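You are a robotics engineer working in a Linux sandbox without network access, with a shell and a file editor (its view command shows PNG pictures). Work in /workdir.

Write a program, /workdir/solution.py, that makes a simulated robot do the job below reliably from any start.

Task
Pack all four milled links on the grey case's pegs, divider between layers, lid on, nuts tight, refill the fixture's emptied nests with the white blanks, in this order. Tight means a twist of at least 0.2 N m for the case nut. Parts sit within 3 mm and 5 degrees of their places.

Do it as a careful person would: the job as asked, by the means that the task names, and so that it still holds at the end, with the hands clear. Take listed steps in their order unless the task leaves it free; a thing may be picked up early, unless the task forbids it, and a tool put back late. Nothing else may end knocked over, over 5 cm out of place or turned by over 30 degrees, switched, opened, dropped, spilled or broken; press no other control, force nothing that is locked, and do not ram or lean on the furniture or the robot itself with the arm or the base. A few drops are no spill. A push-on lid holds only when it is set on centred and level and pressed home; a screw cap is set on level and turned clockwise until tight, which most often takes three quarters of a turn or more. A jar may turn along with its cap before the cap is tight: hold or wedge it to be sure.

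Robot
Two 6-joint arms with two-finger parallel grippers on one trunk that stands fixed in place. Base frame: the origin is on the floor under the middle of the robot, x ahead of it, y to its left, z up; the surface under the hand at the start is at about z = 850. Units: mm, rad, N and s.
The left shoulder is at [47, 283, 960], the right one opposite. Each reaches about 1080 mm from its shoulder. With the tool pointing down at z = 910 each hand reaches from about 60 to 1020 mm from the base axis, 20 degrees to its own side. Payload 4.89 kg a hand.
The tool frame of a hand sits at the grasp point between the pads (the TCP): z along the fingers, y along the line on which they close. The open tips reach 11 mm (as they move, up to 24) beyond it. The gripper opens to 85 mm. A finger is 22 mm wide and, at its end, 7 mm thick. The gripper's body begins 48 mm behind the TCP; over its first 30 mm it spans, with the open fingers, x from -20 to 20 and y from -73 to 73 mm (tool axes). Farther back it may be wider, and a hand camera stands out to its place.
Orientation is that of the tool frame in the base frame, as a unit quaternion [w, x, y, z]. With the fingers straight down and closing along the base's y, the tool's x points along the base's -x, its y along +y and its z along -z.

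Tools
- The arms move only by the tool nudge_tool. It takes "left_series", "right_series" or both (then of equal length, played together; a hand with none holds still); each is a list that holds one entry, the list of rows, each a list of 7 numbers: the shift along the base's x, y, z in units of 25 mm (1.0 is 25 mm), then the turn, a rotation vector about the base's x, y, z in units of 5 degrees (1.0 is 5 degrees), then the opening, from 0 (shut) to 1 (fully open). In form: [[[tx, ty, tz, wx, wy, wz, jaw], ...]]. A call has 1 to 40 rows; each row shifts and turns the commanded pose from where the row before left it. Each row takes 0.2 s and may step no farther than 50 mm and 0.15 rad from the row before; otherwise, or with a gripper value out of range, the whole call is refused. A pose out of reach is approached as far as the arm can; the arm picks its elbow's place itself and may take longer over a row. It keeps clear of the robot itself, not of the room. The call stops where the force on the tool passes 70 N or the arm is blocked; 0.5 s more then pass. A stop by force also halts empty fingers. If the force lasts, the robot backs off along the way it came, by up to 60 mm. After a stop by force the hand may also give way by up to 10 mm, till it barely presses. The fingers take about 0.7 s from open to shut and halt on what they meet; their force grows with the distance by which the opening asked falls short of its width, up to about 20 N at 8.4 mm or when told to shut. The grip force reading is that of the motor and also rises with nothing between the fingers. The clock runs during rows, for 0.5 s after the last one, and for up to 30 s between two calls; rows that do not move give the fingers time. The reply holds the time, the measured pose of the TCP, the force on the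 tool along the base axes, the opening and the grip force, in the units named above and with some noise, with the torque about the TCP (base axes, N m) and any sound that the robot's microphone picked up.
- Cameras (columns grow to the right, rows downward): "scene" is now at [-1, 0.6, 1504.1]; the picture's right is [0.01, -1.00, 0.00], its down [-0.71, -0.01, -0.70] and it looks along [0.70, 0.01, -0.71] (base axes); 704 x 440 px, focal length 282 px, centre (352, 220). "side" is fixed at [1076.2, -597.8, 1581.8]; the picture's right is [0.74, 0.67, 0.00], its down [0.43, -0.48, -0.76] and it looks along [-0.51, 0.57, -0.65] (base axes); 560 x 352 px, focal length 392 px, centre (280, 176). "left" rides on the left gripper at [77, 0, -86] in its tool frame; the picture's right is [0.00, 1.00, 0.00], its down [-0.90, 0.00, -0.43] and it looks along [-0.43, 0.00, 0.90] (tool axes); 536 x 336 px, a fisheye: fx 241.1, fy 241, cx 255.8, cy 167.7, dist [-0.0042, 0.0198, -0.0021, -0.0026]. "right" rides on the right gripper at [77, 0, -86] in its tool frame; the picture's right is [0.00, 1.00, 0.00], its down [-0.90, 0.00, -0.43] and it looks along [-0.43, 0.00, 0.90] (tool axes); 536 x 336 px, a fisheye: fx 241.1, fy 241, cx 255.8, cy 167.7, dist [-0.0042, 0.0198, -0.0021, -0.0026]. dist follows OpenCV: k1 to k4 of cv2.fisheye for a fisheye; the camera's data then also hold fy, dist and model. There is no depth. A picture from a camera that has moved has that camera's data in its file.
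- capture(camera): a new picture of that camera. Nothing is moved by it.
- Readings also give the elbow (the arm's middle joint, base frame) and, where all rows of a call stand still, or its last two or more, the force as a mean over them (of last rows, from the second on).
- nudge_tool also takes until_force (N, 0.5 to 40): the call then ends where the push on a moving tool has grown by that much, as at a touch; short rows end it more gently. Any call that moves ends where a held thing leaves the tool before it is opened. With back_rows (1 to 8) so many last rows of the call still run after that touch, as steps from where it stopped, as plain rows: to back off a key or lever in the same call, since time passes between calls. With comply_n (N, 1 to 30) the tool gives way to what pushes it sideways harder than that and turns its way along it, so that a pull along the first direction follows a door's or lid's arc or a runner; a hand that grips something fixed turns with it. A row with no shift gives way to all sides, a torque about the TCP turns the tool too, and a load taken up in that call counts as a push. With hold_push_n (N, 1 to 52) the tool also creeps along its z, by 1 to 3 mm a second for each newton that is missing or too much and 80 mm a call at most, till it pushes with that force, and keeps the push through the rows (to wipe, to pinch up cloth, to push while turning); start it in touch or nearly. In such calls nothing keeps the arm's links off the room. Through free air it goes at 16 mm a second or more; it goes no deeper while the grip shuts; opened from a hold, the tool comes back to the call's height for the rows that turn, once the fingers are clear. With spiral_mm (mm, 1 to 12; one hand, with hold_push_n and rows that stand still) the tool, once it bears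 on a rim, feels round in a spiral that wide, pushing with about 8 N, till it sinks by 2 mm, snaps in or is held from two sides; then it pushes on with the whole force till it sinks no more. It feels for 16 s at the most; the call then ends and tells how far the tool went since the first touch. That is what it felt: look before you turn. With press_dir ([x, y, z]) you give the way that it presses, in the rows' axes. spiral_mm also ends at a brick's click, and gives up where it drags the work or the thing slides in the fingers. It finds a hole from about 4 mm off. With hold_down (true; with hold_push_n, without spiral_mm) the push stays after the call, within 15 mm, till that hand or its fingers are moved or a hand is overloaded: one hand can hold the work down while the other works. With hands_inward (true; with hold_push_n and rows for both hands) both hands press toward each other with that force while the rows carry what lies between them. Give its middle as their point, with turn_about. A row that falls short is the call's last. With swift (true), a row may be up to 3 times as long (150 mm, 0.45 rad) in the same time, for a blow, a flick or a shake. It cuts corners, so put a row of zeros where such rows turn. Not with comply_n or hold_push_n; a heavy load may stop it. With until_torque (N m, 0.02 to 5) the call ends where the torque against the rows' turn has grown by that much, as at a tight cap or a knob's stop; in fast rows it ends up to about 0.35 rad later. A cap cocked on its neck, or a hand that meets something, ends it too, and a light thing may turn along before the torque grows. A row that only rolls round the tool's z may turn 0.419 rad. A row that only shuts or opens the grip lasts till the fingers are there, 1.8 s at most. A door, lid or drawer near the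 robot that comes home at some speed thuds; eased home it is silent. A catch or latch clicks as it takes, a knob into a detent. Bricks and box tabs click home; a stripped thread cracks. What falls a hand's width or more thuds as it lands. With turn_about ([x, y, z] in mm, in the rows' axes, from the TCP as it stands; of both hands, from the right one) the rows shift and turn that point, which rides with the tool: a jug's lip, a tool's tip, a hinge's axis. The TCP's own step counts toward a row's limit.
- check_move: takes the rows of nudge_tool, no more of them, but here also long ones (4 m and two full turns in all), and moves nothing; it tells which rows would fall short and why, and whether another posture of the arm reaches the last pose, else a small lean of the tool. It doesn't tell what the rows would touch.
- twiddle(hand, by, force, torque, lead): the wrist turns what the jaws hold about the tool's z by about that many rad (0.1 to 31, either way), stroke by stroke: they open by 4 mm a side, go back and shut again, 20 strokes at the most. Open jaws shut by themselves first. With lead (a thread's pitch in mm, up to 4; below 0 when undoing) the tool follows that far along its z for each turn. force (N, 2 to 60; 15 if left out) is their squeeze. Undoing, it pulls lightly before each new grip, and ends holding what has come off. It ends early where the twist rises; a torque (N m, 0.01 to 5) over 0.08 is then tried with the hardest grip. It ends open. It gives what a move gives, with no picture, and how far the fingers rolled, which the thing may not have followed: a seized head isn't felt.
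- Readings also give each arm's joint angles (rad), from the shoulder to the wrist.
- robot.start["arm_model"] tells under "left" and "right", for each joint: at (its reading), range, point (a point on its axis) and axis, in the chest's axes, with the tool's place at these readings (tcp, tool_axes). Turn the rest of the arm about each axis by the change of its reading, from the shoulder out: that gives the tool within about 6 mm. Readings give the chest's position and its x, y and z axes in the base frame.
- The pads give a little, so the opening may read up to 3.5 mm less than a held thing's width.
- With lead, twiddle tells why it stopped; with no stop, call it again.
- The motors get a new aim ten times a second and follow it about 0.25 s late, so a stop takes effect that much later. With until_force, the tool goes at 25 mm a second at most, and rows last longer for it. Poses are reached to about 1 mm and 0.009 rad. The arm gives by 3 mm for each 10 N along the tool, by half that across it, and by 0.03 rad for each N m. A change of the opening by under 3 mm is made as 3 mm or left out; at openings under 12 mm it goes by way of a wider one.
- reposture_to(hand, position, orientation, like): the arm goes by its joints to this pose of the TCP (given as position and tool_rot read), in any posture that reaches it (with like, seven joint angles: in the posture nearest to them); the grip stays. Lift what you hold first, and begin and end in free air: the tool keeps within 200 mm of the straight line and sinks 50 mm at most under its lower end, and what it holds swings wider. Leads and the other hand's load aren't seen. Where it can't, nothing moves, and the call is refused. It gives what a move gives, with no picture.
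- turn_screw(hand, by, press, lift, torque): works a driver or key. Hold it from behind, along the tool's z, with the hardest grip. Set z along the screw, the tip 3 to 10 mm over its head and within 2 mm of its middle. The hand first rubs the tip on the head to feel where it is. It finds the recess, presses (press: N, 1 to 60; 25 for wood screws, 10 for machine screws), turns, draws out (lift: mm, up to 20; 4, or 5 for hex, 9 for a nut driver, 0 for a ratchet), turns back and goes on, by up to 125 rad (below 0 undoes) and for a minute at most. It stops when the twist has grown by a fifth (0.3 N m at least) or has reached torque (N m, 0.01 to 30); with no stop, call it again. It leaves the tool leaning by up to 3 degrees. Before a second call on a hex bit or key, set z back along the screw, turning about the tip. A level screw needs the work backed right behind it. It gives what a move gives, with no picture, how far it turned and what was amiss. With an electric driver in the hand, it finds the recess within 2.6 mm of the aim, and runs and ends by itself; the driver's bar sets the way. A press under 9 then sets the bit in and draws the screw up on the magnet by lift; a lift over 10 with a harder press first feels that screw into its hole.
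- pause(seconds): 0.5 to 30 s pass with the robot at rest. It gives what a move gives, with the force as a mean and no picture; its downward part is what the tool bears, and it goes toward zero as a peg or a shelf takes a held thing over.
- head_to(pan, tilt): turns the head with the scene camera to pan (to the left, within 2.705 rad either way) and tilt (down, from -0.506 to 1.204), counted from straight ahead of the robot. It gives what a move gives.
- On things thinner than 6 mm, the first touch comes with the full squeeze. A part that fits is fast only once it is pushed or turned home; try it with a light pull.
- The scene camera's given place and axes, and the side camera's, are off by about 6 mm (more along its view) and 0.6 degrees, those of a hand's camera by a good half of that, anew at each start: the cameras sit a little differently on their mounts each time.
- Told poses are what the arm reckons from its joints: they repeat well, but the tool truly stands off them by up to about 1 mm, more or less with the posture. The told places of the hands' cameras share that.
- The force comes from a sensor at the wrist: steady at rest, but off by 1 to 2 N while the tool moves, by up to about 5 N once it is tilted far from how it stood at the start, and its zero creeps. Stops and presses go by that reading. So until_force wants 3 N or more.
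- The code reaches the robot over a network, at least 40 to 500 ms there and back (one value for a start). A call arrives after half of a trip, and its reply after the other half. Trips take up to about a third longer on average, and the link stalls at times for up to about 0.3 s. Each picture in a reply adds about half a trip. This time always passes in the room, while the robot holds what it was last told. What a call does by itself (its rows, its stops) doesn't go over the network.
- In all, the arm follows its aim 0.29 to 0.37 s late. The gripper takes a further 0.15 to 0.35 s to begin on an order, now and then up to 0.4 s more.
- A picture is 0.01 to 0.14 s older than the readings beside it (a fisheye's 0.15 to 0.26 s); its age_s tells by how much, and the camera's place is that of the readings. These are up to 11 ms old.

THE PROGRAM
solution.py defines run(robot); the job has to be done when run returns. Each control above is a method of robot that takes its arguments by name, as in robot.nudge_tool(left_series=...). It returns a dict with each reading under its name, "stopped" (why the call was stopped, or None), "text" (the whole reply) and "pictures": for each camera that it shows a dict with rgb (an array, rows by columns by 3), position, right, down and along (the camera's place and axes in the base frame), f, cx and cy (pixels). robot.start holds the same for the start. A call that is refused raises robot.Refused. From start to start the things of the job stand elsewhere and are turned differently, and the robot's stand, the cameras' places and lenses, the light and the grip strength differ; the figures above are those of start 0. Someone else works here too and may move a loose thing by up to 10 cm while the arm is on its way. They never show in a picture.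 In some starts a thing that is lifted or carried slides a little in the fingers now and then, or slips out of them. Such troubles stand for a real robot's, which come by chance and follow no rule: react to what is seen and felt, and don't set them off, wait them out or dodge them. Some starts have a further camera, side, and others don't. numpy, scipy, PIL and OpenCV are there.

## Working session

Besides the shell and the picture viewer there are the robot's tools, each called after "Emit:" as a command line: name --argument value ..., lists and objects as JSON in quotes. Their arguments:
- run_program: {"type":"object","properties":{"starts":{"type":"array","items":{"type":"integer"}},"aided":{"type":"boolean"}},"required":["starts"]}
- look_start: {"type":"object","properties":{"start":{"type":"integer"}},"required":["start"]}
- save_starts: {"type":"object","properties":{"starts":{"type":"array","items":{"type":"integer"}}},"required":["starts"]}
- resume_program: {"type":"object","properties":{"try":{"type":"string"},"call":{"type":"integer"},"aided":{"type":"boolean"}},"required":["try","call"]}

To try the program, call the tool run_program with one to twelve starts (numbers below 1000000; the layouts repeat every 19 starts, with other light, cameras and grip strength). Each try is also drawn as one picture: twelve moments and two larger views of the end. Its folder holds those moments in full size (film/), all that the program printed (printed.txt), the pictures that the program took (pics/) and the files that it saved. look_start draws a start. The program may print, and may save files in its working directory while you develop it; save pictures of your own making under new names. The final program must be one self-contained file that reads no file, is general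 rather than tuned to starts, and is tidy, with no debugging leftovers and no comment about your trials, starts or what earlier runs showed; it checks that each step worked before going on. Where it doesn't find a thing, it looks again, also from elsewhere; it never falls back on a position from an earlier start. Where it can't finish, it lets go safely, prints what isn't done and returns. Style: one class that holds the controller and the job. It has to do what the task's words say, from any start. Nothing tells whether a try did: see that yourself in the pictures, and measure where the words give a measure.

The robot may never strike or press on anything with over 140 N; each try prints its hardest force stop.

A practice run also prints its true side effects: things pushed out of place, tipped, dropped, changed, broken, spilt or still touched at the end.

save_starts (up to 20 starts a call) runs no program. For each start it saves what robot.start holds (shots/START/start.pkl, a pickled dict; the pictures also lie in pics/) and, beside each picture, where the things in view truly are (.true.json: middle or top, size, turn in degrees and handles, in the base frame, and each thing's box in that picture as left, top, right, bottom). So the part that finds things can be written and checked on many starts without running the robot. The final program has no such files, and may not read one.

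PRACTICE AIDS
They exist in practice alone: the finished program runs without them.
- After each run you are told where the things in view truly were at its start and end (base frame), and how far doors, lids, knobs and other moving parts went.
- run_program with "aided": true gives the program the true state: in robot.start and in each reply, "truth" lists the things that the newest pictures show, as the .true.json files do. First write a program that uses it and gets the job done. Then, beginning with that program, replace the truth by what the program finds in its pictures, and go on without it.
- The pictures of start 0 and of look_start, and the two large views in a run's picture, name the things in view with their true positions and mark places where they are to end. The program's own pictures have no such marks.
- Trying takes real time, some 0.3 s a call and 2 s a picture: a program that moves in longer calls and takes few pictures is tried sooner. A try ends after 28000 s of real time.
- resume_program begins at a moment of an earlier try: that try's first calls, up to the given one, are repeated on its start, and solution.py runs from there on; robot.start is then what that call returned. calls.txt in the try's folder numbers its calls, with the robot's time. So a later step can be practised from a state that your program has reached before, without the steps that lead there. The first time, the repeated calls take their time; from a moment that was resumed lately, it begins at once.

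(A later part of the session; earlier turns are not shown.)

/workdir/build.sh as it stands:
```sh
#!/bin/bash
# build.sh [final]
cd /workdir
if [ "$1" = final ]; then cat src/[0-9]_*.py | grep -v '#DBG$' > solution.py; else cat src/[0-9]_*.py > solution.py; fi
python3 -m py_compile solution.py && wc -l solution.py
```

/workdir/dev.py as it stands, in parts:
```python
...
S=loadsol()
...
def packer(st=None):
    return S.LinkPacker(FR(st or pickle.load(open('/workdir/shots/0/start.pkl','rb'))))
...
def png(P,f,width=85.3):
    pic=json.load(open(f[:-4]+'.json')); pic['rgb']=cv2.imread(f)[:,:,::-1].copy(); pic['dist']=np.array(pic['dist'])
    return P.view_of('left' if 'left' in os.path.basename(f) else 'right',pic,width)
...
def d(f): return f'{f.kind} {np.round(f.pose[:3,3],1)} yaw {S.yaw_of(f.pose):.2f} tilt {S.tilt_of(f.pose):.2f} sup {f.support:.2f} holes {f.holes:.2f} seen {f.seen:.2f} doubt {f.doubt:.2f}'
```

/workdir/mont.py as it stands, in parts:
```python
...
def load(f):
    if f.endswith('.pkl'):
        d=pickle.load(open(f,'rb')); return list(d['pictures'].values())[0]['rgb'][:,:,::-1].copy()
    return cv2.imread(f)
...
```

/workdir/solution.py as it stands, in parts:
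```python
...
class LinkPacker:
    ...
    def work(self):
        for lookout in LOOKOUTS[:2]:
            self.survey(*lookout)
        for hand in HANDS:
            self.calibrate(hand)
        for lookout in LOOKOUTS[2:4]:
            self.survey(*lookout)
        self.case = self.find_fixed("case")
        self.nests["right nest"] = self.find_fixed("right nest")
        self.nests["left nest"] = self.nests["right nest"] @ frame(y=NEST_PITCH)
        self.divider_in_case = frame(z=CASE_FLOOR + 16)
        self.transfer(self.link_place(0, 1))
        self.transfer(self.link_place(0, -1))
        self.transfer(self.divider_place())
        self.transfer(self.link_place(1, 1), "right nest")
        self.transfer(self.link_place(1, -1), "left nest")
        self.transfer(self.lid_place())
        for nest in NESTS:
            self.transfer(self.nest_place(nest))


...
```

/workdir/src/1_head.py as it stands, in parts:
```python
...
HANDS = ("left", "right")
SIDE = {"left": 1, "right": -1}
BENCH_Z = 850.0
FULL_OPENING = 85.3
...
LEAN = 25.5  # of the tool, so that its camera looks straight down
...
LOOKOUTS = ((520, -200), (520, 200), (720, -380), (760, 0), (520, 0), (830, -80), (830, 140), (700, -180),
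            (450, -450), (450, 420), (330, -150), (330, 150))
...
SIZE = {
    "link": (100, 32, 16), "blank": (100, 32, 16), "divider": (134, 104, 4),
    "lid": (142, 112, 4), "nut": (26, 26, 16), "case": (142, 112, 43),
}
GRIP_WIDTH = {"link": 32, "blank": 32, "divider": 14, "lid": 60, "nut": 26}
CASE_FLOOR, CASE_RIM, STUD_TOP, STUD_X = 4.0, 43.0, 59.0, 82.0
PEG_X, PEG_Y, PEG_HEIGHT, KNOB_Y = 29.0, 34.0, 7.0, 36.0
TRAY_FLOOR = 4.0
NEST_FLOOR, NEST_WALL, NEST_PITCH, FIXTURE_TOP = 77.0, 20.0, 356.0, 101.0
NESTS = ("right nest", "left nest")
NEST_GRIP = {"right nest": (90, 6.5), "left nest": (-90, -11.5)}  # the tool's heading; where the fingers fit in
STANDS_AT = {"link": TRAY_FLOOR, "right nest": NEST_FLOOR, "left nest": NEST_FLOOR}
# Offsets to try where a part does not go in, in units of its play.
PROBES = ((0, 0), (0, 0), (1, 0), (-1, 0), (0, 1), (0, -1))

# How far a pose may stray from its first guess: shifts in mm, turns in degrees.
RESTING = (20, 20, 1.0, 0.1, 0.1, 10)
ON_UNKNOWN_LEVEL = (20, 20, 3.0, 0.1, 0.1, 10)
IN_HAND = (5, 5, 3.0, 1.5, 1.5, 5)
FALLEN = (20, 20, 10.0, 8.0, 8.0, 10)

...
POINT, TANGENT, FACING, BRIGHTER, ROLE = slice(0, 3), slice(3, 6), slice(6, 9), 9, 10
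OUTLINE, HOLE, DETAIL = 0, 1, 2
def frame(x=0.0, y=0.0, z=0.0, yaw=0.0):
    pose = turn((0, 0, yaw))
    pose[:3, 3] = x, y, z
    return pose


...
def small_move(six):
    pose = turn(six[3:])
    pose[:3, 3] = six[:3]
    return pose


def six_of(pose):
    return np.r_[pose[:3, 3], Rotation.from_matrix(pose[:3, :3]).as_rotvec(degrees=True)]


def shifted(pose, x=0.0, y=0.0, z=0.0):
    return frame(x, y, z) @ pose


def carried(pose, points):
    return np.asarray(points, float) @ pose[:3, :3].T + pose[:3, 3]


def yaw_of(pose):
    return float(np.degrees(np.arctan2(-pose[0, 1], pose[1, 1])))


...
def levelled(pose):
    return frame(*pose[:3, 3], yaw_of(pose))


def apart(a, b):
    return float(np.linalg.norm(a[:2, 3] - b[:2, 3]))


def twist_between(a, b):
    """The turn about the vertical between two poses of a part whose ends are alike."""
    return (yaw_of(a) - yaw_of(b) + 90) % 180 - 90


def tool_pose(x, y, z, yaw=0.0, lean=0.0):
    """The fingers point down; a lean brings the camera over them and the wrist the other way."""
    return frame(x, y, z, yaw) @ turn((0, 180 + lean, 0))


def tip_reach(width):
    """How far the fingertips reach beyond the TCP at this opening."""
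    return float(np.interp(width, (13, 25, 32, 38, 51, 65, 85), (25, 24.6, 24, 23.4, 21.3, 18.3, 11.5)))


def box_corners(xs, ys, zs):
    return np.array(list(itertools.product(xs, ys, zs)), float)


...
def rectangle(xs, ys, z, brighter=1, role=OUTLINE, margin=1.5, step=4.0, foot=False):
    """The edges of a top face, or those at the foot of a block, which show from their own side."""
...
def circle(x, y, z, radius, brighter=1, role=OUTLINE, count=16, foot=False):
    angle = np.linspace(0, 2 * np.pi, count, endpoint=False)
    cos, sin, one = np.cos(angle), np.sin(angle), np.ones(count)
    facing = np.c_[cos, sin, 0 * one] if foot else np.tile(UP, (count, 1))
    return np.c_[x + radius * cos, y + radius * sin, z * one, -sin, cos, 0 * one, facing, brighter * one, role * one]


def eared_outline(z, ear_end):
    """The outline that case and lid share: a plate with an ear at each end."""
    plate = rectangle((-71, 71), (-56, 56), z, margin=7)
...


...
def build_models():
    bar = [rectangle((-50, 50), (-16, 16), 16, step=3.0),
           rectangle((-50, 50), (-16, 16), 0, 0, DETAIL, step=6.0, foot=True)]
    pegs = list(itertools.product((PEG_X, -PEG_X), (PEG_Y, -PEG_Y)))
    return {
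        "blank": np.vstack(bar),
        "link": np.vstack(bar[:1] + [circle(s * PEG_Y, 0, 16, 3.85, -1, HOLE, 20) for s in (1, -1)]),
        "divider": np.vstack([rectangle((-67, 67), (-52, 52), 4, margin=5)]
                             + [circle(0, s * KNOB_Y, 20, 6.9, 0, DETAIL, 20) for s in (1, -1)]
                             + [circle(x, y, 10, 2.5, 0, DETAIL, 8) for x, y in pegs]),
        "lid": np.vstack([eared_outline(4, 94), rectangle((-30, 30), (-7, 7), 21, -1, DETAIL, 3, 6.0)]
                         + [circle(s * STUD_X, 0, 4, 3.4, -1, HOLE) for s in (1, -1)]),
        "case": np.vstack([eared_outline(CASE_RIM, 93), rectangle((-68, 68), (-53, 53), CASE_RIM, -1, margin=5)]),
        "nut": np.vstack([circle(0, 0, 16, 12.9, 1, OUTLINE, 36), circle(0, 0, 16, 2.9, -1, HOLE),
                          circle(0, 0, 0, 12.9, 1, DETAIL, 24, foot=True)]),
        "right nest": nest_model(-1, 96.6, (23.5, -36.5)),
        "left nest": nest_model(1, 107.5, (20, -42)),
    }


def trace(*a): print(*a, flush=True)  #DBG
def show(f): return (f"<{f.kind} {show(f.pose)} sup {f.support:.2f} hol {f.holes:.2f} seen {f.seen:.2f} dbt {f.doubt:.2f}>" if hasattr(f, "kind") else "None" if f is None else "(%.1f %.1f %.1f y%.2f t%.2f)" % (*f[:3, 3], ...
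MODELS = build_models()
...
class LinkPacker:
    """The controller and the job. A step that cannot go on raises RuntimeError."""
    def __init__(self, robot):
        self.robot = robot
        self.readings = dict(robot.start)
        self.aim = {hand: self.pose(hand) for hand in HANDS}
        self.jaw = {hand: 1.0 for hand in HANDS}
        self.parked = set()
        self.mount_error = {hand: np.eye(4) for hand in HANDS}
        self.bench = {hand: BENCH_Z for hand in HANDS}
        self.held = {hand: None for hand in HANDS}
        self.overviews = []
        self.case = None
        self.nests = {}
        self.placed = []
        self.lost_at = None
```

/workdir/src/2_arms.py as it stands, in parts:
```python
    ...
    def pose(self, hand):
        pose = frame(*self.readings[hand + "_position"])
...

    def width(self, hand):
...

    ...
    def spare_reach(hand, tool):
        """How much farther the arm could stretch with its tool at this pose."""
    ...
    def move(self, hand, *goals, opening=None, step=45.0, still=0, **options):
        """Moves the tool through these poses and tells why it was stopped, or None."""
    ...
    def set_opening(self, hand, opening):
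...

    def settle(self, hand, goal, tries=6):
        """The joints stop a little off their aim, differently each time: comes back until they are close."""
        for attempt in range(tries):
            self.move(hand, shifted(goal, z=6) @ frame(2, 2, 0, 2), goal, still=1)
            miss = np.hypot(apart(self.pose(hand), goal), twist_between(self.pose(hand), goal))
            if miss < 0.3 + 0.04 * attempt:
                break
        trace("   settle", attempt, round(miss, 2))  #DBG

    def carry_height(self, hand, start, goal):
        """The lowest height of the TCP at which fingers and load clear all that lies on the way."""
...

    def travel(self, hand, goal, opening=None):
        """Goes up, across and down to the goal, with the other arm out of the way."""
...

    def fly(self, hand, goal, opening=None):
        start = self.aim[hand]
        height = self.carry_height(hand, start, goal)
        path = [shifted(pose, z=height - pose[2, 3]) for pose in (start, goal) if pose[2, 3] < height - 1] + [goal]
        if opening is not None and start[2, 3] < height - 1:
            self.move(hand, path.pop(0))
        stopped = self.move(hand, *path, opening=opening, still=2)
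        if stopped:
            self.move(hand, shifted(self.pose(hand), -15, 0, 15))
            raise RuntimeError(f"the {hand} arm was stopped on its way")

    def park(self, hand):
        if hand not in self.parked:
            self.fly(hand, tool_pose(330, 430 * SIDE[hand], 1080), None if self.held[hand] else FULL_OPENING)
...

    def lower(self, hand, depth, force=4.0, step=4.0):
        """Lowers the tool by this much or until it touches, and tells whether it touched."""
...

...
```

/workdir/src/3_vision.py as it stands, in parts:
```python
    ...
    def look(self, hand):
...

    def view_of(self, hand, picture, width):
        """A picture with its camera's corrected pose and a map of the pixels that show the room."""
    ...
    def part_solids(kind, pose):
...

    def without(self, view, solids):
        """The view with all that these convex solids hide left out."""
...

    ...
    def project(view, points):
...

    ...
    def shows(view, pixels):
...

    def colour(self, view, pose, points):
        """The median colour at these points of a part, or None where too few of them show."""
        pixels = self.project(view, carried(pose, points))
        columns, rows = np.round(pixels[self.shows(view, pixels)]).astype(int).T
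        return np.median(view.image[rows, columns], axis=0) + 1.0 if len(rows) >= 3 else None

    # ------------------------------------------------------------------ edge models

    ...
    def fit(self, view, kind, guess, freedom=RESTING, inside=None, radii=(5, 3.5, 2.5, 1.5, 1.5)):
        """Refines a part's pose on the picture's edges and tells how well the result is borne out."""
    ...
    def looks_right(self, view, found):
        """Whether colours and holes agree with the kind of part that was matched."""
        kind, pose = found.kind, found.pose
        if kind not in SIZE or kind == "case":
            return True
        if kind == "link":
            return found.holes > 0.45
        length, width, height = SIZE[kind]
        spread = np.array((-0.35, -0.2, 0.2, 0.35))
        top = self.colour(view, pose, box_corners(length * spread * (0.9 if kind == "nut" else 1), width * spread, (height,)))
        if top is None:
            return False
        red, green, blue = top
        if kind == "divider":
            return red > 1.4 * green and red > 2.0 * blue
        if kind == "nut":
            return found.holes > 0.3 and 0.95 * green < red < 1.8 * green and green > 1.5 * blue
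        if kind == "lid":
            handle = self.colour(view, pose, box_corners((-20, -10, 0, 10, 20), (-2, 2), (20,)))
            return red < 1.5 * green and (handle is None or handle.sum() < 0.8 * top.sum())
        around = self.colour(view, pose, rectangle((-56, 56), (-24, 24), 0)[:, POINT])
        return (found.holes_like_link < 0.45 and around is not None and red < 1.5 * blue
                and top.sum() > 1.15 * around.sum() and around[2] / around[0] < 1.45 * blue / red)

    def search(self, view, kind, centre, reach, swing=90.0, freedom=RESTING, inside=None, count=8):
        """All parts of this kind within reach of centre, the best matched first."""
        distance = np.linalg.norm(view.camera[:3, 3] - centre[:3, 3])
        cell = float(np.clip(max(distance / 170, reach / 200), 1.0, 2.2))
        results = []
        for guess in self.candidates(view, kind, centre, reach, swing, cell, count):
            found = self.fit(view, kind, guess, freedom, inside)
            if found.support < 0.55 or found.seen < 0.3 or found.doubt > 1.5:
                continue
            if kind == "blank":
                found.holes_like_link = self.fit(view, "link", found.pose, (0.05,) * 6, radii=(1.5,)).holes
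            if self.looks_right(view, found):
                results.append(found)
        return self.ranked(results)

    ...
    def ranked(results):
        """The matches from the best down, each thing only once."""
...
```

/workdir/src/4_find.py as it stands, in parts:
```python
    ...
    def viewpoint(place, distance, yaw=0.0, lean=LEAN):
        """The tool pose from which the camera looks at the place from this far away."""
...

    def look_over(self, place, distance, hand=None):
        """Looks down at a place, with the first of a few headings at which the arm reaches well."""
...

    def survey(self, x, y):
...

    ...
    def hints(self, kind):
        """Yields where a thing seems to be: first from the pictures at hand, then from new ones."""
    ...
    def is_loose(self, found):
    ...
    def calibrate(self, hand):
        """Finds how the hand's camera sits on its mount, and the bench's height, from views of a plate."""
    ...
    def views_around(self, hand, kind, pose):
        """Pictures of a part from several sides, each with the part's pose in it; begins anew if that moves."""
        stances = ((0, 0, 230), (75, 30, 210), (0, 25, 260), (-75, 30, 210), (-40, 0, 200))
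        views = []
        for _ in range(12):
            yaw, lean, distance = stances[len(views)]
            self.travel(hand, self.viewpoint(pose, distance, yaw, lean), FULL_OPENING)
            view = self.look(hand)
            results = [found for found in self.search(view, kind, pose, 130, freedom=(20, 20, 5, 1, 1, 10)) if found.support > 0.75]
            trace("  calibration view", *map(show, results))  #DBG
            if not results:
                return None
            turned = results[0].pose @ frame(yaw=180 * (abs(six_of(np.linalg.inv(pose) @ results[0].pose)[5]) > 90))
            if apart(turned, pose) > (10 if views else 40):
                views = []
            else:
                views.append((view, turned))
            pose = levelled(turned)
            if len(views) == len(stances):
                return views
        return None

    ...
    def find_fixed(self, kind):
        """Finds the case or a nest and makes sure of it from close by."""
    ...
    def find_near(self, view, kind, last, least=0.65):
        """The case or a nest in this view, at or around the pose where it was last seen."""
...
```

View /workdir/v/a.png

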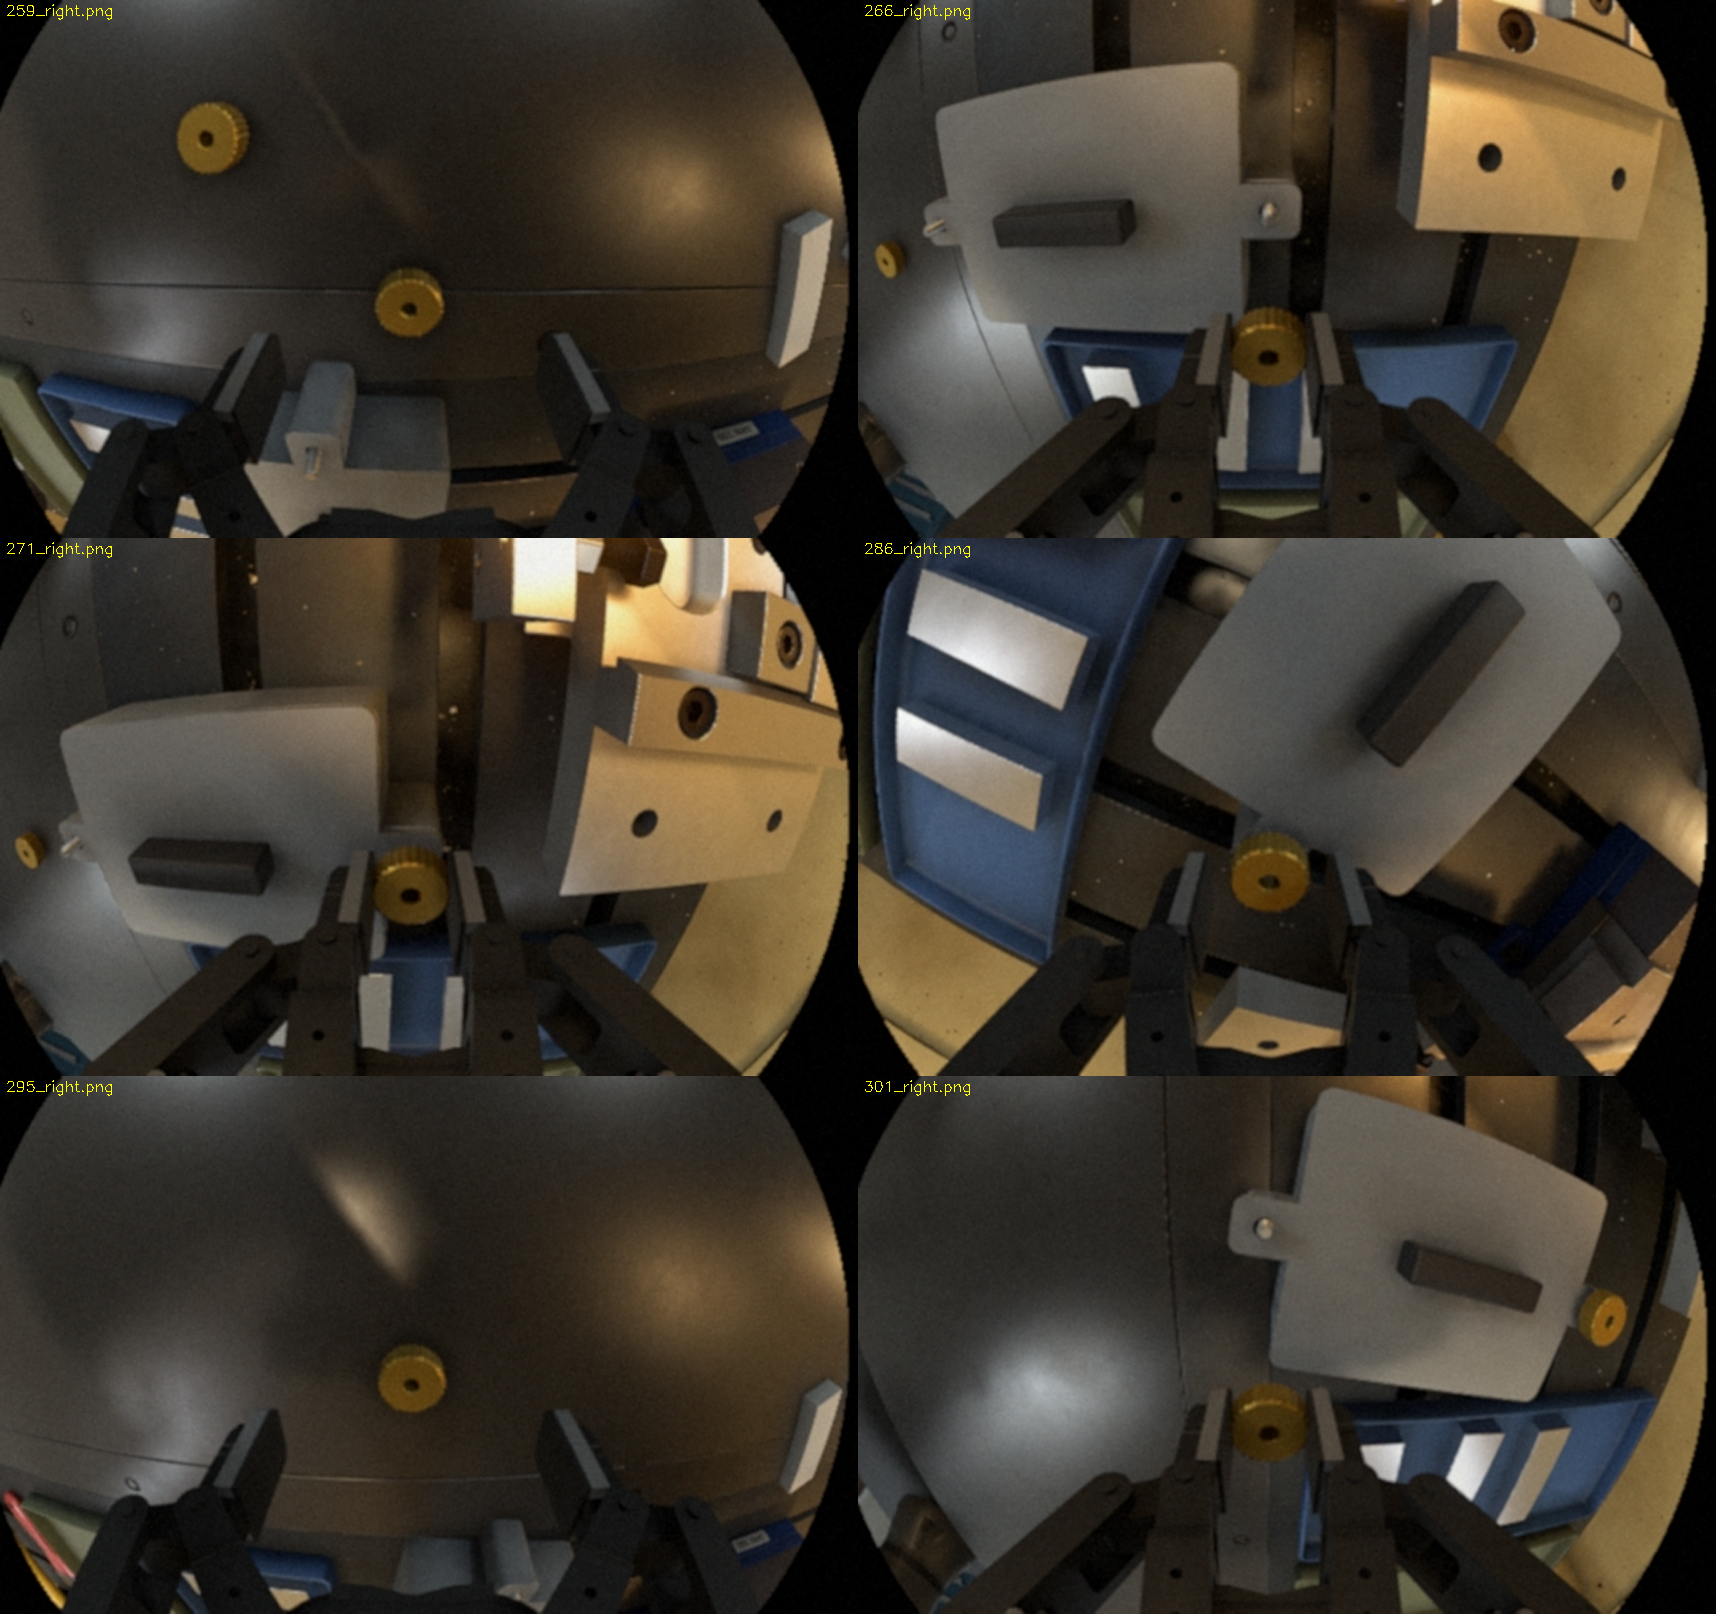

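```bash
cd /workdir; python3 - <<'E'
s=open('src/1_head.py').read()
s=s.replace('"divider": (134, 104, 4)','"divider": (134, 104, 3)').replace('rectangle((-67, 67), (-52, 52), 4, margin=5)','rectangle((-67, 67), (-52, 52), 3, margin=5)')
s=s.replace('''        "nut": np.vstack([circle(0, 0, 16, 12.9''','''        "closed case": np.vstack([eared_outline(CASE_RIM + 4, 94),
                                  rectangle((-30, 30), (-7, 7), CASE_RIM + 21, -1, OUTLINE, 3, 6.0)]),
        "nut": np.vstack([circle(0, 0, 16, 12.9''')
s=s.replace('''PROBES = ((0, 0), (0, 0), (1, 0), (-1, 0), (0, 1), (0, -1))
''','''PROBES = [(0, 0), (0, 0), (1, 0), (-1, 0), (0.5, 0.9), (-0.5, -0.9), (-0.5, 0.9), (0.5, -0.9)]
''')
s=s.replace('''FALLEN =''','''NOT_TIPPED = (5, 5, 0.3, 0.15, 0.15, 5)
FALLEN =''')
s=s.replace('''TRAY_FLOOR = 4.0
''','''TRAY_FLOOR = 4.0
NUT_DROP = 6.5  # how far a nut slides down its stud before the thread takes
TIGHT = 0.2  # N m
''')
s=s.replace('''        self.nests = {}
        self.placed = []
        self.lost_at = None
''','''        self.divider_in_case = frame(z=CASE_FLOOR + 16)
        self.nests = {}
        self.placed = []
        self.lost_at = None
        self.free_spot = None
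''')
open('src/1_head.py','w').write(s)

s=open('src/2_arms.py').read()
s=s.replace('''    def settle(self, hand, goal, tries=6):
        """The joints stop a little off their aim, differently each time: comes back until they are close."""
        for attempt in range(tries):
            self.move(hand, shifted(goal, z=6) @ frame(2, 2, 0, 2), goal, still=1)
            miss = np.hypot(apart(self.pose(hand), goal), twist_between(self.pose(hand), goal))
            if miss < 0.3 + 0.04 * attempt:
                break
''','''    def settle(self, hand, goal, tolerance):
        """The joints stop a little off their aim, differently each time: comes back until they are close."""
        for attempt in range(6):
            self.move(hand, shifted(goal, z=5) @ frame(1.5, 1.5, 0, 1.5), goal)
            miss = np.hypot(apart(self.pose(hand), goal), twist_between(self.pose(hand), goal))
            if miss < tolerance + 0.04 * attempt:
                break
''')
s=s.replace('''            raise RuntimeError(f"the {hand} arm was stopped on its way")
''','''            raise RuntimeError(f"the {hand} arm was stopped on its way")
        if np.linalg.norm(self.pose(hand)[:3, 3] - goal[:3, 3]) > 15:
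            raise RuntimeError(f"the {hand} arm did not reach its goal")
''')
open('src/2_arms.py','w').write(s)

s=open('src/3_vision.py').read()
a=s.index('        around = self.colour(view'); b=s.index('    def search(')
s=s[:a]+'''        around = self.colours(view, pose, rectangle((-60, 60), (-32, 32), 0)[:, POINT])
        if len(around) < 10 or np.mean(around[:, 2] / around[:, 0] > 1.6 * blue / red) > 0.3:
            return False  # the blanks in the blue tray are of aluminium
        holes = self.fit(view, "link", pose, (0.05,) * 6, radii=(1.5,)).holes
        return holes < 0.45 and red < 1.5 * blue and top.sum() > 1.15 * np.percentile(around.sum(axis=1), 40)

'''+s[b:]
s=s.replace('''            if kind == "blank":
                found.holes_like_link = self.fit(view, "link", found.pose, (0.05,) * 6, radii=(1.5,)).holes
''','')
a=s.index('    def colour(self'); b=s.index('    # ------------------------------------------------------------------ edge models')
s=s[:a]+'''    def colours(self, view, pose, points):
        """The colours at those of a part's points that show."""
        pixels = self.project(view, carried(pose, points))
        columns, rows = np.round(pixels[self.shows(view, pixels)]).astype(int).T
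        return view.image[rows, columns] + 1.0

    def colour(self, view, pose, points):
        colours = self.colours(view, pose, points)
        return np.median(colours, axis=0) if len(colours) >= 3 else None

'''+s[b:]
open('src/3_vision.py','w').write(s)

s=open('src/4_find.py').read()
s=s.replace('''        stances = ((0, 0, 230), (75, 30, 210), (0, 25, 260), (-75, 30, 210), (-40, 0, 200))
        views = []
        for _ in range(12):
            yaw, lean, distance = stances[len(views)]
            self.travel(hand, self.viewpoint(pose, distance, yaw, lean), FULL_OPENING)
''','''        stances = ((0, 0, 235, 0), (0, 25, 215, 120), (0, 25, 215, -120), (-80, 28, 205, 0), (0, 25, 320, 0), (80, 28, 205, 0))
        views = []
        for _ in range(14):
            yaw, lean, distance, aside = stances[len(views)]
            self.travel(hand, self.viewpoint(pose, distance, yaw * SIDE[hand], lean) @ frame(y=aside), FULL_OPENING)
''')
open('src/4_find.py','w').write(s)
E
cat > src/5_handle.py <<'E'

    # ------------------------------------------------------------------ picking

    @staticmethod
    def grasp_for(kind, lean, along=0.0):
        """The tool's pose in the frame of the part that it grips; along shifts it toward the camera's side."""
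        if kind == "nut":
            return tool_pose(0, 0, 3.0 + tip_reach(GRIP_WIDTH[kind]))
        plate = kind in ("divider", "lid")
        along += KNOB_Y - 1.5 if kind == "divider" else 0
        sine = np.sin(np.radians(lean))
        tips = tool_pose(-along - 8 * sine, 0, 2.0 + plate * SIZE[kind][2] + 11 * sine, 0, lean)
        return frame(yaw=90 * plate) @ tips @ frame(z=-tip_reach(GRIP_WIDTH[kind]))

    @staticmethod
    def facing(part, grasp, heading):
        """The part's pose, end for end if that brings the tool's yaw nearer to this heading."""
        return min((part, part @ frame(yaw=180)), key=lambda pose: abs(yaw_of(pose @ grasp) - heading))

    def plan_grip(self, part, place, headings=(25, -25)):
        """The hand and grasp that best reach both the part and its place, and the reach that they have to spare."""
        plans = []
        for hand, lean, heading in itertools.product(place.hands, (LEAN, 32, 38), headings):
            grasp = self.grasp_for(place.kind, lean, place.along)
            start = self.facing(part, grasp, heading) @ grasp
            end = self.facing(place.seat(), grasp, place.heading[hand]) @ grasp
            spare = min(self.spare_reach(hand, shifted(tool, z=z)) for tool in (start, end) for z in (0, 45))
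            merit = (min(spare, 25) - 0.5 * (lean - LEAN) + 0.002 * SIDE[hand] * (start[1, 3] + end[1, 3])
                     - 0.001 * abs(yaw_of(start) - yaw_of(end)) - 30 * self.near_guard(start))
            plans.append(SimpleNamespace(hand=hand, grasp=grasp, tool=start, spare=spare, merit=merit))
        return max(plans, key=lambda plan: plan.merit)

    def near_guard(self, tool):
        """Whether the wrist would come close to the machine's guard, which hangs left of the fixture."""
        x, y, _ = carried(tool, (0, 0, -242)) - self.nests["left nest"][:3, 3]
        return x > -230 and y > -80

    def roomy_yaw(self, nut, others):
        """The turn of the fingers that keeps them clear of the case and of these other nuts."""
        def room(yaw):
            line = carried(frame(*nut[:3, 3], yaw), box_corners((0,), np.linspace(-58, 58, 13), (0,)))[:, None, :2]
            walls = carried(self.case, MODELS["case"][:, POINT])[:, :2]
            gaps = [np.linalg.norm(line[3:-3] - other[:2, 3], axis=2).min() - 25 for other in others]
            return min(12, np.linalg.norm(line - walls, axis=2).min() - 15, *gaps)
        return max((0, 30, -30, 60, -60, 90), key=room)

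    def pick_loose(self, part, place, freedom):
        """Picks up the part that was seen about here, and tells with which hand; None if it is not there."""
        kind, close = place.kind, False
        for _ in range(6):
            if close:
                self.move(plan.hand, shifted(plan.tool, z=30), step=25, still=2)
            else:
                plan = self.plan_grip(part, place)
                if plan.spare < 0:
                    return None
                rise = max(60, self.carry_height(plan.hand, plan.tool, plan.tool) - plan.tool[2, 3])
                self.travel(plan.hand, shifted(plan.tool, z=rise), FULL_OPENING)
            results = self.search(self.look(plan.hand), kind, part, 130, freedom=freedom, count=20 if kind == "nut" else 8)
            poses = sorted((found.pose for found in results if found.support > 0.75 and self.is_loose(found)),
                           key=lambda pose: apart(pose, part))
            trace("  pick look", plan.hand, close, *map(show, results))  #DBG
            if not poses and not close:
                return None
            if not poses:
                close = False
                continue
            seen = frame(*poses[0][:3, 3], self.roomy_yaw(poses[0], poses[1:])) if kind == "nut" else poses[0]
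            seen = self.facing(seen, plan.grasp, yaw_of(plan.tool))
            if close and apart(seen, part) < 5:
                self.pick(plan.hand, kind, seen, plan.grasp)
                if freedom != FALLEN:
                    self.free_spot = seen
                return plan.hand
            close, part, plan.tool = apart(seen, part) < 25, seen, seen @ plan.grasp
        return None

    def pick(self, hand, kind, part, grasp):
        """Closes the fingers on the part and lifts it a little."""
        tool, opening = part @ grasp, GRIP_WIDTH[kind] + 12
        self.move(hand, shifted(tool, z=22), opening=opening, step=20, still=2)
        self.lower(hand, 22, force=5.0, step=5.0)
        short = self.pose(hand)[2, 3] - tool[2, 3]
        if short < 5:
            self.set_opening(hand, 0)
        trace("  grip", hand, kind, show(tool), "short", round(short, 1), "width", self.width(hand), self.readings[hand + "_grasp_force"], self.readings[hand + "_wrist_force"])  #DBG
        if short >= 5 or not -4 < self.width(hand) - GRIP_WIDTH[kind] < 2.5:
            self.let_go(hand, opening)
            raise RuntimeError(f"the fingers did not get hold of the {kind}")
        grip = np.linalg.inv(self.pose(hand)) @ part
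        centring = carried(grip, carried(grasp, (0, 0, tip_reach(GRIP_WIDTH[kind]))))[1]
        self.held[hand], self.lost_at = SimpleNamespace(kind=kind, grip=shifted(grip, y=-centring)), None
        for view in self.overviews:
            view.emptied.append(part)
        self.move(hand, shifted(self.aim[hand], z=24), step=8)

    def let_go(self, hand, opening, rise=45.0):
        self.held[hand] = None
        self.set_opening(hand, opening)
        self.move(hand, shifted(self.aim[hand], z=rise), step=15)

    def measure_grip(self, hand):
        """Measures how the held part sits in the fingers, and returns the view of what lies around it."""
        held, view = self.held[hand], self.look(hand)
        guess = view.tool @ held.grip
        found = self.fit(view, held.kind, guess, IN_HAND)
        change = six_of(np.linalg.inv(guess) @ found.pose)
        trace("  held", show(found), "change", change.round(2))  #DBG
        if found.support < 0.75:
            slides = itertools.product((0, -5, 5, -10, 10), (0, 6), (0, -8, 8))
            guesses = [view.tool @ small_move((x, 0, z, 0, tilt, 0)) @ held.grip for x, z, tilt in slides]
            found = max((self.fit(view, held.kind, guess, FALLEN) for guess in guesses), key=lambda fit: fit.support)
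            trace("  held again", show(found), "change", six_of(np.linalg.inv(guess) @ found.pose).round(2))  #DBG
        elif held.kind not in ("divider", "lid") and np.abs(change[2:5]).max() < 2.5:
            found = self.fit(view, held.kind, guess, NOT_TIPPED)  # glare on a small part feigns a slight tilt
            trace("  held level", show(found), "change", six_of(np.linalg.inv(guess) @ found.pose).round(2))  #DBG
        if found.support > 0.6:
            held.grip = np.linalg.inv(view.tool) @ found.pose
        return self.without(view, self.part_solids(held.kind, view.tool @ held.grip))

    # ------------------------------------------------------------------ placing

    def tool_for(self, hand, seat, heading):
        """The tool's pose with the held part at this seat."""
        grasp = np.linalg.inv(self.held[hand].grip)
        if self.held[hand].kind == "nut":
            seat = frame(*seat[:3, 3], heading - yaw_of(grasp))
        return self.facing(seat, grasp, heading) @ grasp

    def line_up(self, hand, place):
        """Measures the held part and its place in one picture, from beside the place or else from higher up."""
        (x, y), height = place.view_from
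        for farther in (0, 0, 70, 0):
            seat = place.seat()
            tool = self.tool_for(hand, seat, place.heading[hand])
            aside = carried(frame(yaw=yaw_of(tool)), (x + farther, y, 0))
            self.travel(hand, shifted(tool, *aside[:2], self.bench[hand] + height + farther - seat[2, 3]))
            if place.measure(self.measure_grip(hand)) and apart(place.seat(), seat) < 15:
                trace("  seat", show(place.seat()))  #DBG
                return self.tool_for(hand, place.seat(), place.heading[hand])
        raise RuntimeError(f"the place of the {place.kind} could not be measured")

    def insert(self, hand, tool, place, spread):
        """Lowers the held part into its place; where it lands on an edge, tries a little to the side."""
        self.move(hand, shifted(tool, z=self.aim[hand][2, 3] - tool[2, 3]), step=30)
        if self.lower(hand, self.aim[hand][2, 3] - tool[2, 3] - place.entry - 7, step=5.0):
            self.move(hand, shifted(self.aim[hand], z=10))
            return False
        for x, y in PROBES:
            self.settle(hand, shifted(tool, x * spread, y * spread, place.entry + 2), 0.45 * place.play)
            touched = self.lower(hand, place.entry + 6)
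            short = self.pose(hand)[2, 3] - tool[2, 3]
            trace("  probe", x, y, "short", round(short, 2), "off", (self.pose(hand)[:2, 3] - tool[:2, 3]).round(2), self.readings[hand + "_wrist_force"], self.readings[hand + "_torque"])  #DBG
            if 1.5 < short < place.guided:
                self.lower(hand, short + 5, force=10.0)
                short = self.pose(hand)[2, 3] - tool[2, 3]
                trace("  pushed", round(short, 2))  #DBG
            if touched and short < 2.5:
                return True
            self.move(hand, shifted(self.aim[hand], z=place.entry + 4 - short), step=6.0)
            if not touched:
                break
        return False

    def put(self, hand, place):
        """Sets the held part into its place and makes sure that it sits there."""
        if not any(self.insert(hand, self.line_up(hand, place), place, spread * place.play) for spread in (1, 2)):
            self.set_aside(hand)
            raise RuntimeError(f"the {place.kind} did not go into its place")
        self.let_go(hand, GRIP_WIDTH[place.kind] + place.release, place.view_from[1] + self.bench[hand] - place.seat()[2, 3])
        self.move(hand, opening=FULL_OPENING, still=3)
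        if not self.sits(self.look(hand), place, felt=True):
            self.lost_at = place.seat()
            raise RuntimeError(f"the {place.kind} does not sit in its place")

    def sits(self, view, place, felt=False):
        """Whether the part is seen in its place. One that was felt to go in may be lost in the fixture's glare."""
        place.check(view)
        found = self.fit(view, place.kind, place.seat(), NOT_TIPPED if place.kind == "nut" else IN_HAND)
        miss = six_of(np.linalg.inv(place.seat()) @ found.pose)
        trace("  placed", show(found), miss.round(2))  #DBG
        if felt and place.kind == "blank" and found.support < 0.8:
            return True
        return found.support > 0.6 and np.abs(miss[:3]).max() < 2.5 and np.abs(miss[3:]).max() < 3.5

    def set_aside(self, hand):
        """Lays the held part down where the last loose part was taken from."""
        kind = self.held[hand].kind
        tool = self.tool_for(hand, levelled(self.free_spot), 0)
        self.travel(hand, shifted(tool, z=30))
        self.lower(hand, 40)
        self.lost_at = self.pose(hand) @ self.held[hand].grip
        self.let_go(hand, GRIP_WIDTH[kind] + 12)
E
cat > src/6_nuts.py <<'E'

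    # ------------------------------------------------------------------ tightening

    def twist(self, hand):
        return float(np.dot(self.readings[hand + "_torque"], self.pose(hand)[:3, 2]))

    def roll(self, hand, degrees, opening, step=23.0, still=0, **options):
        """Sets the opening and then rolls the tool about its own axis, clockwise for a positive angle."""
        self.jaw[hand] = opening / FULL_OPENING
        count = int(np.ceil(abs(degrees) / step))
        turning = [0.0, 0.0, 0.0, *map(float, self.aim[hand][:3, 2] * degrees / count / 5), self.jaw[hand]]
        resting = [0.0] * 6 + [self.jaw[hand]]
        rows = [resting] + [turning] * count + [resting] * still
        self.readings.update(self.robot.nudge_tool(**{hand + "_series": [rows]}, **options))
        stopped = self.readings["stopped"]
        self.aim[hand] = self.pose(hand) if stopped else self.aim[hand] @ frame(yaw=degrees)
        trace("   roll", round(degrees), show(self.pose(hand)), self.width(hand), self.readings[hand + "_wrist_force"], self.readings[hand + "_torque"], self.readings["t"], (stopped or "")[:100], [(t["centre"], t["yaw"]) for t in self.readings.get("truth", []) if t["name"] in ("case nut", "link case")])  #DBG
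        return stopped

    def hold_case(self, hand, end):
        """Presses shut fingers on the lid, at the corner farthest from the nut that is to be turned."""
        outward = SIDE[hand] * np.sign(self.case[1, 1])
        corner = carried(self.case, (-end * 58, outward * 42, CASE_RIM + 4))
        tool = tool_pose(*corner, 90 * SIDE[hand], 42) @ frame(-11, 0, -tip_reach(0))
        self.parked.discard(hand)
        self.fly(hand, shifted(tool, y=70 * SIDE[hand], z=80), 0)
        self.move(hand, shifted(tool, z=12), step=25)
        if not self.lower(hand, 18) or abs(self.pose(hand)[2, 3] - tool[2, 3]) > 5:
            raise RuntimeError("the second hand did not find the lid")
        self.move(hand, still=5, hold_push_n=12, press_dir=[0, 0, -1], hold_down=True)
        trace("  holding", show(tool), show(self.pose(hand)), self.readings[hand + "_wrist_force"])  #DBG

    def release_case(self, hand):
        self.move(hand, shifted(self.pose(hand), z=25), shifted(self.pose(hand), y=70 * SIDE[hand], z=80), step=25)
        self.park(hand)

    def run_down(self, hand):
        """Turns the nut stroke by stroke until it is tight, and tells whether it is."""
        opening = GRIP_WIDTH["nut"] + 11
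        for _ in range(14):
            self.roll(hand, yaw_of(self.aim[hand]) - 125, opening)
            idle = self.twist(hand)
            seated = self.roll(hand, 250, 0, until_torque=0.15)
            if self.width(hand) < GRIP_WIDTH["nut"] - 5:
                return False
            if seated or self.twist(hand) - idle < -0.1:
                self.roll(hand, min(0, yaw_of(self.aim[hand]) - 40) - 1, opening, still=2)
                idle = self.twist(hand)
                self.roll(hand, 30, 0, step=5.0, still=2)
                trace("  twist", self.twist(hand) - idle)  #DBG
                if abs(self.twist(hand) - idle) > 1.25 * TIGHT:
                    return True
        return False

    def tighten(self, hand, end):
        """Runs down and tightens the nut on this end's stud while the other hand holds the case."""
        other, seat = HANDS[hand == "left"], self.case @ frame(end * STUD_X, 0, CASE_RIM + 4)
        self.travel(hand, shifted(tool_pose(*seat[:3, 3], -90 * SIDE[hand]), z=75), GRIP_WIDTH["nut"] + 11)
        self.lower(hand, 75 - 3.5 - tip_reach(GRIP_WIDTH["nut"]), step=5.0)
        try:
            self.hold_case(other, end)
            tight = self.run_down(hand)
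        finally:
            self.let_go(hand, GRIP_WIDTH["nut"] + 11)
            self.release_case(other)
        if not tight:
            raise RuntimeError("the nut did not get tight")
        self.move(hand, opening=FULL_OPENING, still=3)
        view = self.look(hand)
        self.measure_case(view, "closed case")
        seat = self.case @ frame(end * STUD_X, 0, CASE_RIM + 4)
        found = self.fit(view, "nut", seat, (0.3, 0.3, 5, 0.1, 0.1, 1))
        trace("  tight nut", show(found), six_of(np.linalg.inv(seat) @ found.pose).round(2))  #DBG
E
cat > src/7_job.py <<'E'

    # ------------------------------------------------------------------ the places of the parts

    def measure_case(self, view, kind="case"):
        found = self.find_near(view, kind, self.case)
        if found:
            self.case = found.pose
        return bool(found)

    def measure_divider(self, view):
        if not self.measure_case(view):
            return False
        found = self.fit(view, "divider", self.case @ frame(z=CASE_FLOOR + 16), (2, 2, 0.5, 0.1, 0.1, 1), self.case, (3.5, 2.5, 1.5, 1.5))
        trace("  divider in case", show(found), six_of(np.linalg.inv(self.case) @ found.pose).round(2))  #DBG
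        if found.support > 0.6:
            self.divider_in_case = np.linalg.inv(self.case) @ found.pose
        return True

    def measure_nest(self, view, nest):
        found = self.find_near(view, nest, self.nests[nest])
        if found:
            self.nests[nest] = found.pose
        return bool(found)

    def place(self, kind, seat, **details):
        """What there is to know about setting a part down.

        seat gives the part's pose at its place, measure brings that up to date from a view, and check does so
        once the part is there. view_from is where the part is held for that view: a shift in the heading's axes
        and a height above the bench. The part may first touch at entry above its seat, is held by its guides
        from guided on, and has play to all sides. The fingers open by release to let go.
        """
        place = SimpleNamespace(kind=kind, seat=seat, hands=HANDS, heading={"left": 90, "right": -90}, along=0.0,
                                measure=self.measure_case, view_from=((50, 0), 76), play=1.0, release=10)
        vars(place).update(details)
        vars(place).setdefault("check", place.measure)
        return place

    def link_place(self, layer, end):
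        def seat():
            floor = self.divider_in_case @ frame(z=SIZE["divider"][2]) if layer else frame(z=CASE_FLOOR)
            return self.case @ floor @ frame(end * PEG_X, 0, 0, 90)
        return self.place("link", seat, measure=self.measure_divider if layer else self.measure_case,
                          view_from=((25, 0), 80), entry=PEG_HEIGHT + 1, guided=PEG_HEIGHT - 1.5, release=5)

    def divider_place(self):
        return self.place("divider", lambda: self.case @ frame(z=CASE_FLOOR + 16), entry=CASE_RIM - 20, guided=20)

    def lid_place(self):
        return self.place("lid", lambda: self.case @ frame(z=CASE_RIM), check=lambda view: self.measure_case(view, "closed case"),
                          view_from=((60, 0), 72), entry=STUD_TOP - CASE_RIM, guided=14.5, play=0.7)

    def nut_place(self, end):
        return self.place("nut", lambda: self.case @ frame(end * STUD_X, 0, STUD_TOP - NUT_DROP),
                          hands=HANDS if end > 0 else ("left",), heading={"left": -90, "right": 90},
                          measure=lambda view: self.measure_case(view, "closed case"), view_from=((35, 0), 76),
                          entry=NUT_DROP, guided=4.5, play=0.8)

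    def nest_place(self, nest, kind="blank"):
        heading, along = NEST_GRIP[nest]
        return self.place(kind, lambda: self.nests[nest] @ frame(yaw=90), hands=("left",), heading={"left": heading},
                          along=along, measure=lambda view: self.measure_nest(view, nest), view_from=((0, heading), 115),
                          entry=NEST_WALL, guided=11, play=0.6, release=6)

    # ------------------------------------------------------------------ the job

    def fetch_loose(self, place):
        for hint in self.hints(place.kind):
            hand = self.pick_loose(hint, place, ON_UNKNOWN_LEVEL if place.kind == "link" else RESTING)
            if hand:
                return hand
        raise RuntimeError(f"no loose {place.kind} was found")

    def fetch_from_nest(self, nest):
        source = self.nest_place(nest, "link")
        heading = source.heading["left"]
        plan = self.plan_grip(source.seat(), source, (heading,))
        self.travel("left", shifted(plan.tool, z=45), FULL_OPENING)
        if not source.measure(self.look("left")):
            raise RuntimeError(f"the {nest} could not be measured")
        self.pick("left", "link", self.facing(source.seat(), plan.grasp, heading), plan.grasp)
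        return "left"

    def fetch_fallen(self, place):
        """Looks for a part that was lost, at all heights at which it may have come to rest."""
        for distance in (260, 360):
            view = self.look_over(frame(*self.lost_at[:2, 3], BENCH_Z), distance)
            results = []
            for height in (0, 12, 24, 36, 48, 78, 94):
                centre = frame(*self.lost_at[:2, 3], self.bench[view.hand] + height)
                results += self.search(view, place.kind, centre, 0.6 * distance, freedom=FALLEN)
            trace("  fallen", *map(show, self.ranked(results)))  #DBG
            for found in filter(self.is_loose, self.ranked(results)[:4]):
                hand = self.pick_loose(found.pose, place, FALLEN)
                if hand:
                    return hand
        return self.fetch_loose(place)

    def transfer(self, place, nest=None):
        """Brings a part to its place, from a nest or from where it lies loose, and copes with setbacks."""
        trace("=====", place.kind, nest, self.readings["t"], "call", self.robot.n)  #DBG
        for _ in range(6):
            try:
                hand = next((hand for hand in HANDS if self.held[hand]), None)
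                if not hand and self.lost_at is not None:
                    hand = self.fetch_fallen(place)
                elif not hand:
                    hand = self.fetch_from_nest(nest) if nest else self.fetch_loose(place)
                self.put(hand, place)
                self.placed.append((place.kind, place.seat()))
                return hand
            except RuntimeError as setback:
                print(f"Setback: {setback}.")
                trace("!!!!! SETBACK", setback, "call", self.robot.n, show(self.lost_at))  #DBG
        raise RuntimeError(f"the {place.kind} could not be brought to its place")

    def get_ready(self):
        for lookout in LOOKOUTS[:2]:
            self.survey(*lookout)
        for hand in HANDS[::-1]:
            self.calibrate(hand)
        for lookout in LOOKOUTS[2:4]:
            self.survey(*lookout)
        self.case = self.find_fixed("case")
        self.nests["right nest"] = self.find_fixed("right nest")
        self.nests["left nest"] = self.nests["right nest"] @ frame(y=NEST_PITCH)

    def work(self):
        steps = [
            ("finding the case and the fixture", self.get_ready),
            ("the first link", lambda: self.transfer(self.link_place(0, 1))),
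            ("the second link", lambda: self.transfer(self.link_place(0, -1))),
            ("the divider", lambda: self.transfer(self.divider_place())),
            ("the third link", lambda: self.transfer(self.link_place(1, 1), "right nest")),
            ("the fourth link", lambda: self.transfer(self.link_place(1, -1), "left nest")),
            ("the lid", lambda: self.transfer(self.lid_place())),
            ("the far nut", lambda: self.tighten(self.transfer(self.nut_place(1)), 1)),
            ("the near nut", lambda: self.tighten(self.transfer(self.nut_place(-1)), -1)),
            ("the right blank", lambda: self.transfer(self.nest_place("right nest"))),
            ("the left blank", lambda: self.transfer(self.nest_place("left nest"))),
        ]
        try:
            while steps:
                steps[0][1]()
                steps.pop(0)
                trace("STATE", {k: v for k, v in vars(self).items() if k in ("bench", "parked")}, "call", self.robot.n); dump(self, len(steps))  #DBG
            print("The job is done.")
        except (RuntimeError, self.robot.Refused) as failure:
            print(f"Stopped: {failure}. Not done: {', '.join(name for name, _ in steps)}.")
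        self.withdraw()

    def withdraw(self):
        """Lays down what is still held and takes both hands clear of the work."""
        for hand in sorted(HANDS, key=lambda hand: not self.held[hand]):
            try:
                if self.held[hand]:
                    self.set_aside(hand)
                self.park(hand)
            except (RuntimeError, self.robot.Refused) as failure:
                print(f"The {hand} hand could not be taken clear: {failure}.")


def run(robot):
    robot = Counted(robot)  #DBG
    LinkPacker(robot).work()
class Counted:  #DBG
    def __init__(s, r): s.r = r; s.n = 0; s.start = r.start; s.Refused = r.Refused  #DBG
    def __getattr__(s, k): s.n += 1; return getattr(s.r, k)  #DBG
def dump(P, left):  #DBG
    import pickle; pickle.dump(dict({k: v for k, v in vars(P).items() if k not in ("robot", "readings", "overviews")}, call=P.robot.n), open(f"state{11 - left}.pkl", "wb"))  #DBG
E
./build.sh
cat > t3.py <<'E'
from dev import *
# white / aluminium discrimination on the start pictures and run 007's overviews
P=packer(); P.mount_error['left']=S.small_move(np.array([-0.5,0.5,1.87,-0.26,0.7,0.0]))
fs=sorted(f for f in glob.glob('runs/007_start0/pics/*.png') if '/000' not in f)
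for i in (1,2,13,14,15):
    v=png(P,fs[i-1]); print(i,[d(x) for x in P.search(v,'blank',S.frame(v.camera[0,3],v.camera[1,3],850),400,freedom=S.ON_UNKNOWN_LEVEL,count=12)])
for s in range(19):
    st=pickle.load(open(f'shots/{s}/start.pkl','rb')); P=packer(st); th={}
    for f in glob.glob(f'shots/{s}/pics/*.true.json'):
        for t in json.load(open(f))['things']: th[(t['name'],tuple(t.get('centre',[])))]=t
    o=[]
    for h in S.HANDS:
        v=P.view_of(h,st['pictures'][h],85.3)
        for x in P.search(v,'blank',S.frame(v.camera[0,3]+200,v.camera[1,3],850),380,freedom=S.ON_UNKNOWN_LEVEL,count=12):
            dd,n=min((np.hypot(*(np.array(t['centre'][:2])-x.pose[:2,3])),n) for (n,_),t in th.items())
            o.append(f"{h[0]}:{n[:5] if dd<15 else 'false'}:{x.support:.2f}")
    print(s,*o)
E
python3 t3.py
```

```text
1114 solution.py
1 []
2 ['blank [458.1 343.7 850.4] yaw -24.04 tilt 0.00 sup 1.00 holes 0.00 seen 1.00 doubt 0.38', 'blank [520.9 252.1 854.4] yaw 22.97 tilt 0.01 sup 0.99 holes 0.00 seen 1.00 doubt 0.36']
13 ['blank [ 705.5 -339.6  855. ] yaw -87.19 tilt 0.00 sup 0.82 holes 0.00 seen 1.00 doubt 0.42']
14 ['blank [ 639.4 -180.5  855. ] yaw -87.88 tilt 0.02 sup 1.00 holes 0.00 seen 1.00 doubt 0.58', 'blank [768.7 147.8 853.2] yaw -90.40 tilt 0.01 sup 0.74 holes 0.00 seen 1.00 doubt 0.76']
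15 ['blank [522.5 252.5 851.3] yaw 22.99 tilt 0.02 sup 1.00 holes 0.00 seen 1.00 doubt 0.79', 'blank [ 638.8 -336.4  853.4] yaw -91.91 tilt 0.01 sup 0.82 holes 0.00 seen 1.00 doubt 1.46', 'blank [ 706.3 -333.1  851.7] yaw -86.97 tilt 0.01 sup 0.75 holes 0.00 seen 1.00 doubt 1.50']
0 l:white:1.00 l:white:1.00
1 l:white:1.00 l:white:0.98 r:white:0.99
2 l:white:1.00 l:white:1.00 l:false:0.73 r:white:1.00
3 l:white:1.00 l:white:0.87
4 l:white:1.00 l:white:0.95
5 l:white:1.00 l:white:1.00 r:white:1.00
6 l:white:0.99 l:white:0.74 r:white:0.98
7 l:white:1.00 l:white:0.96 r:white:1.00
8 l:white:1.00 l:white:1.00
9 l:white:0.98 l:white:0.77 r:white:0.98
10 l:white:1.00 l:white:0.94
11 l:white:1.00 l:white:1.00 r:white:0.98
12 l:white:1.00 l:white:0.92 r:white:1.00
13 l:white:1.00 l:white:1.00 l:false:0.70 r:white:1.00
14 l:white:1.00 l:white:1.00 r:white:1.00
15 l:white:1.00 l:white:0.89 r:white:1.00
16 l:white:1.00 l:white:0.99 r:white:1.00
17 l:white:1.00 l:white:0.99
18 l:white:0.94 l:white:0.79
```

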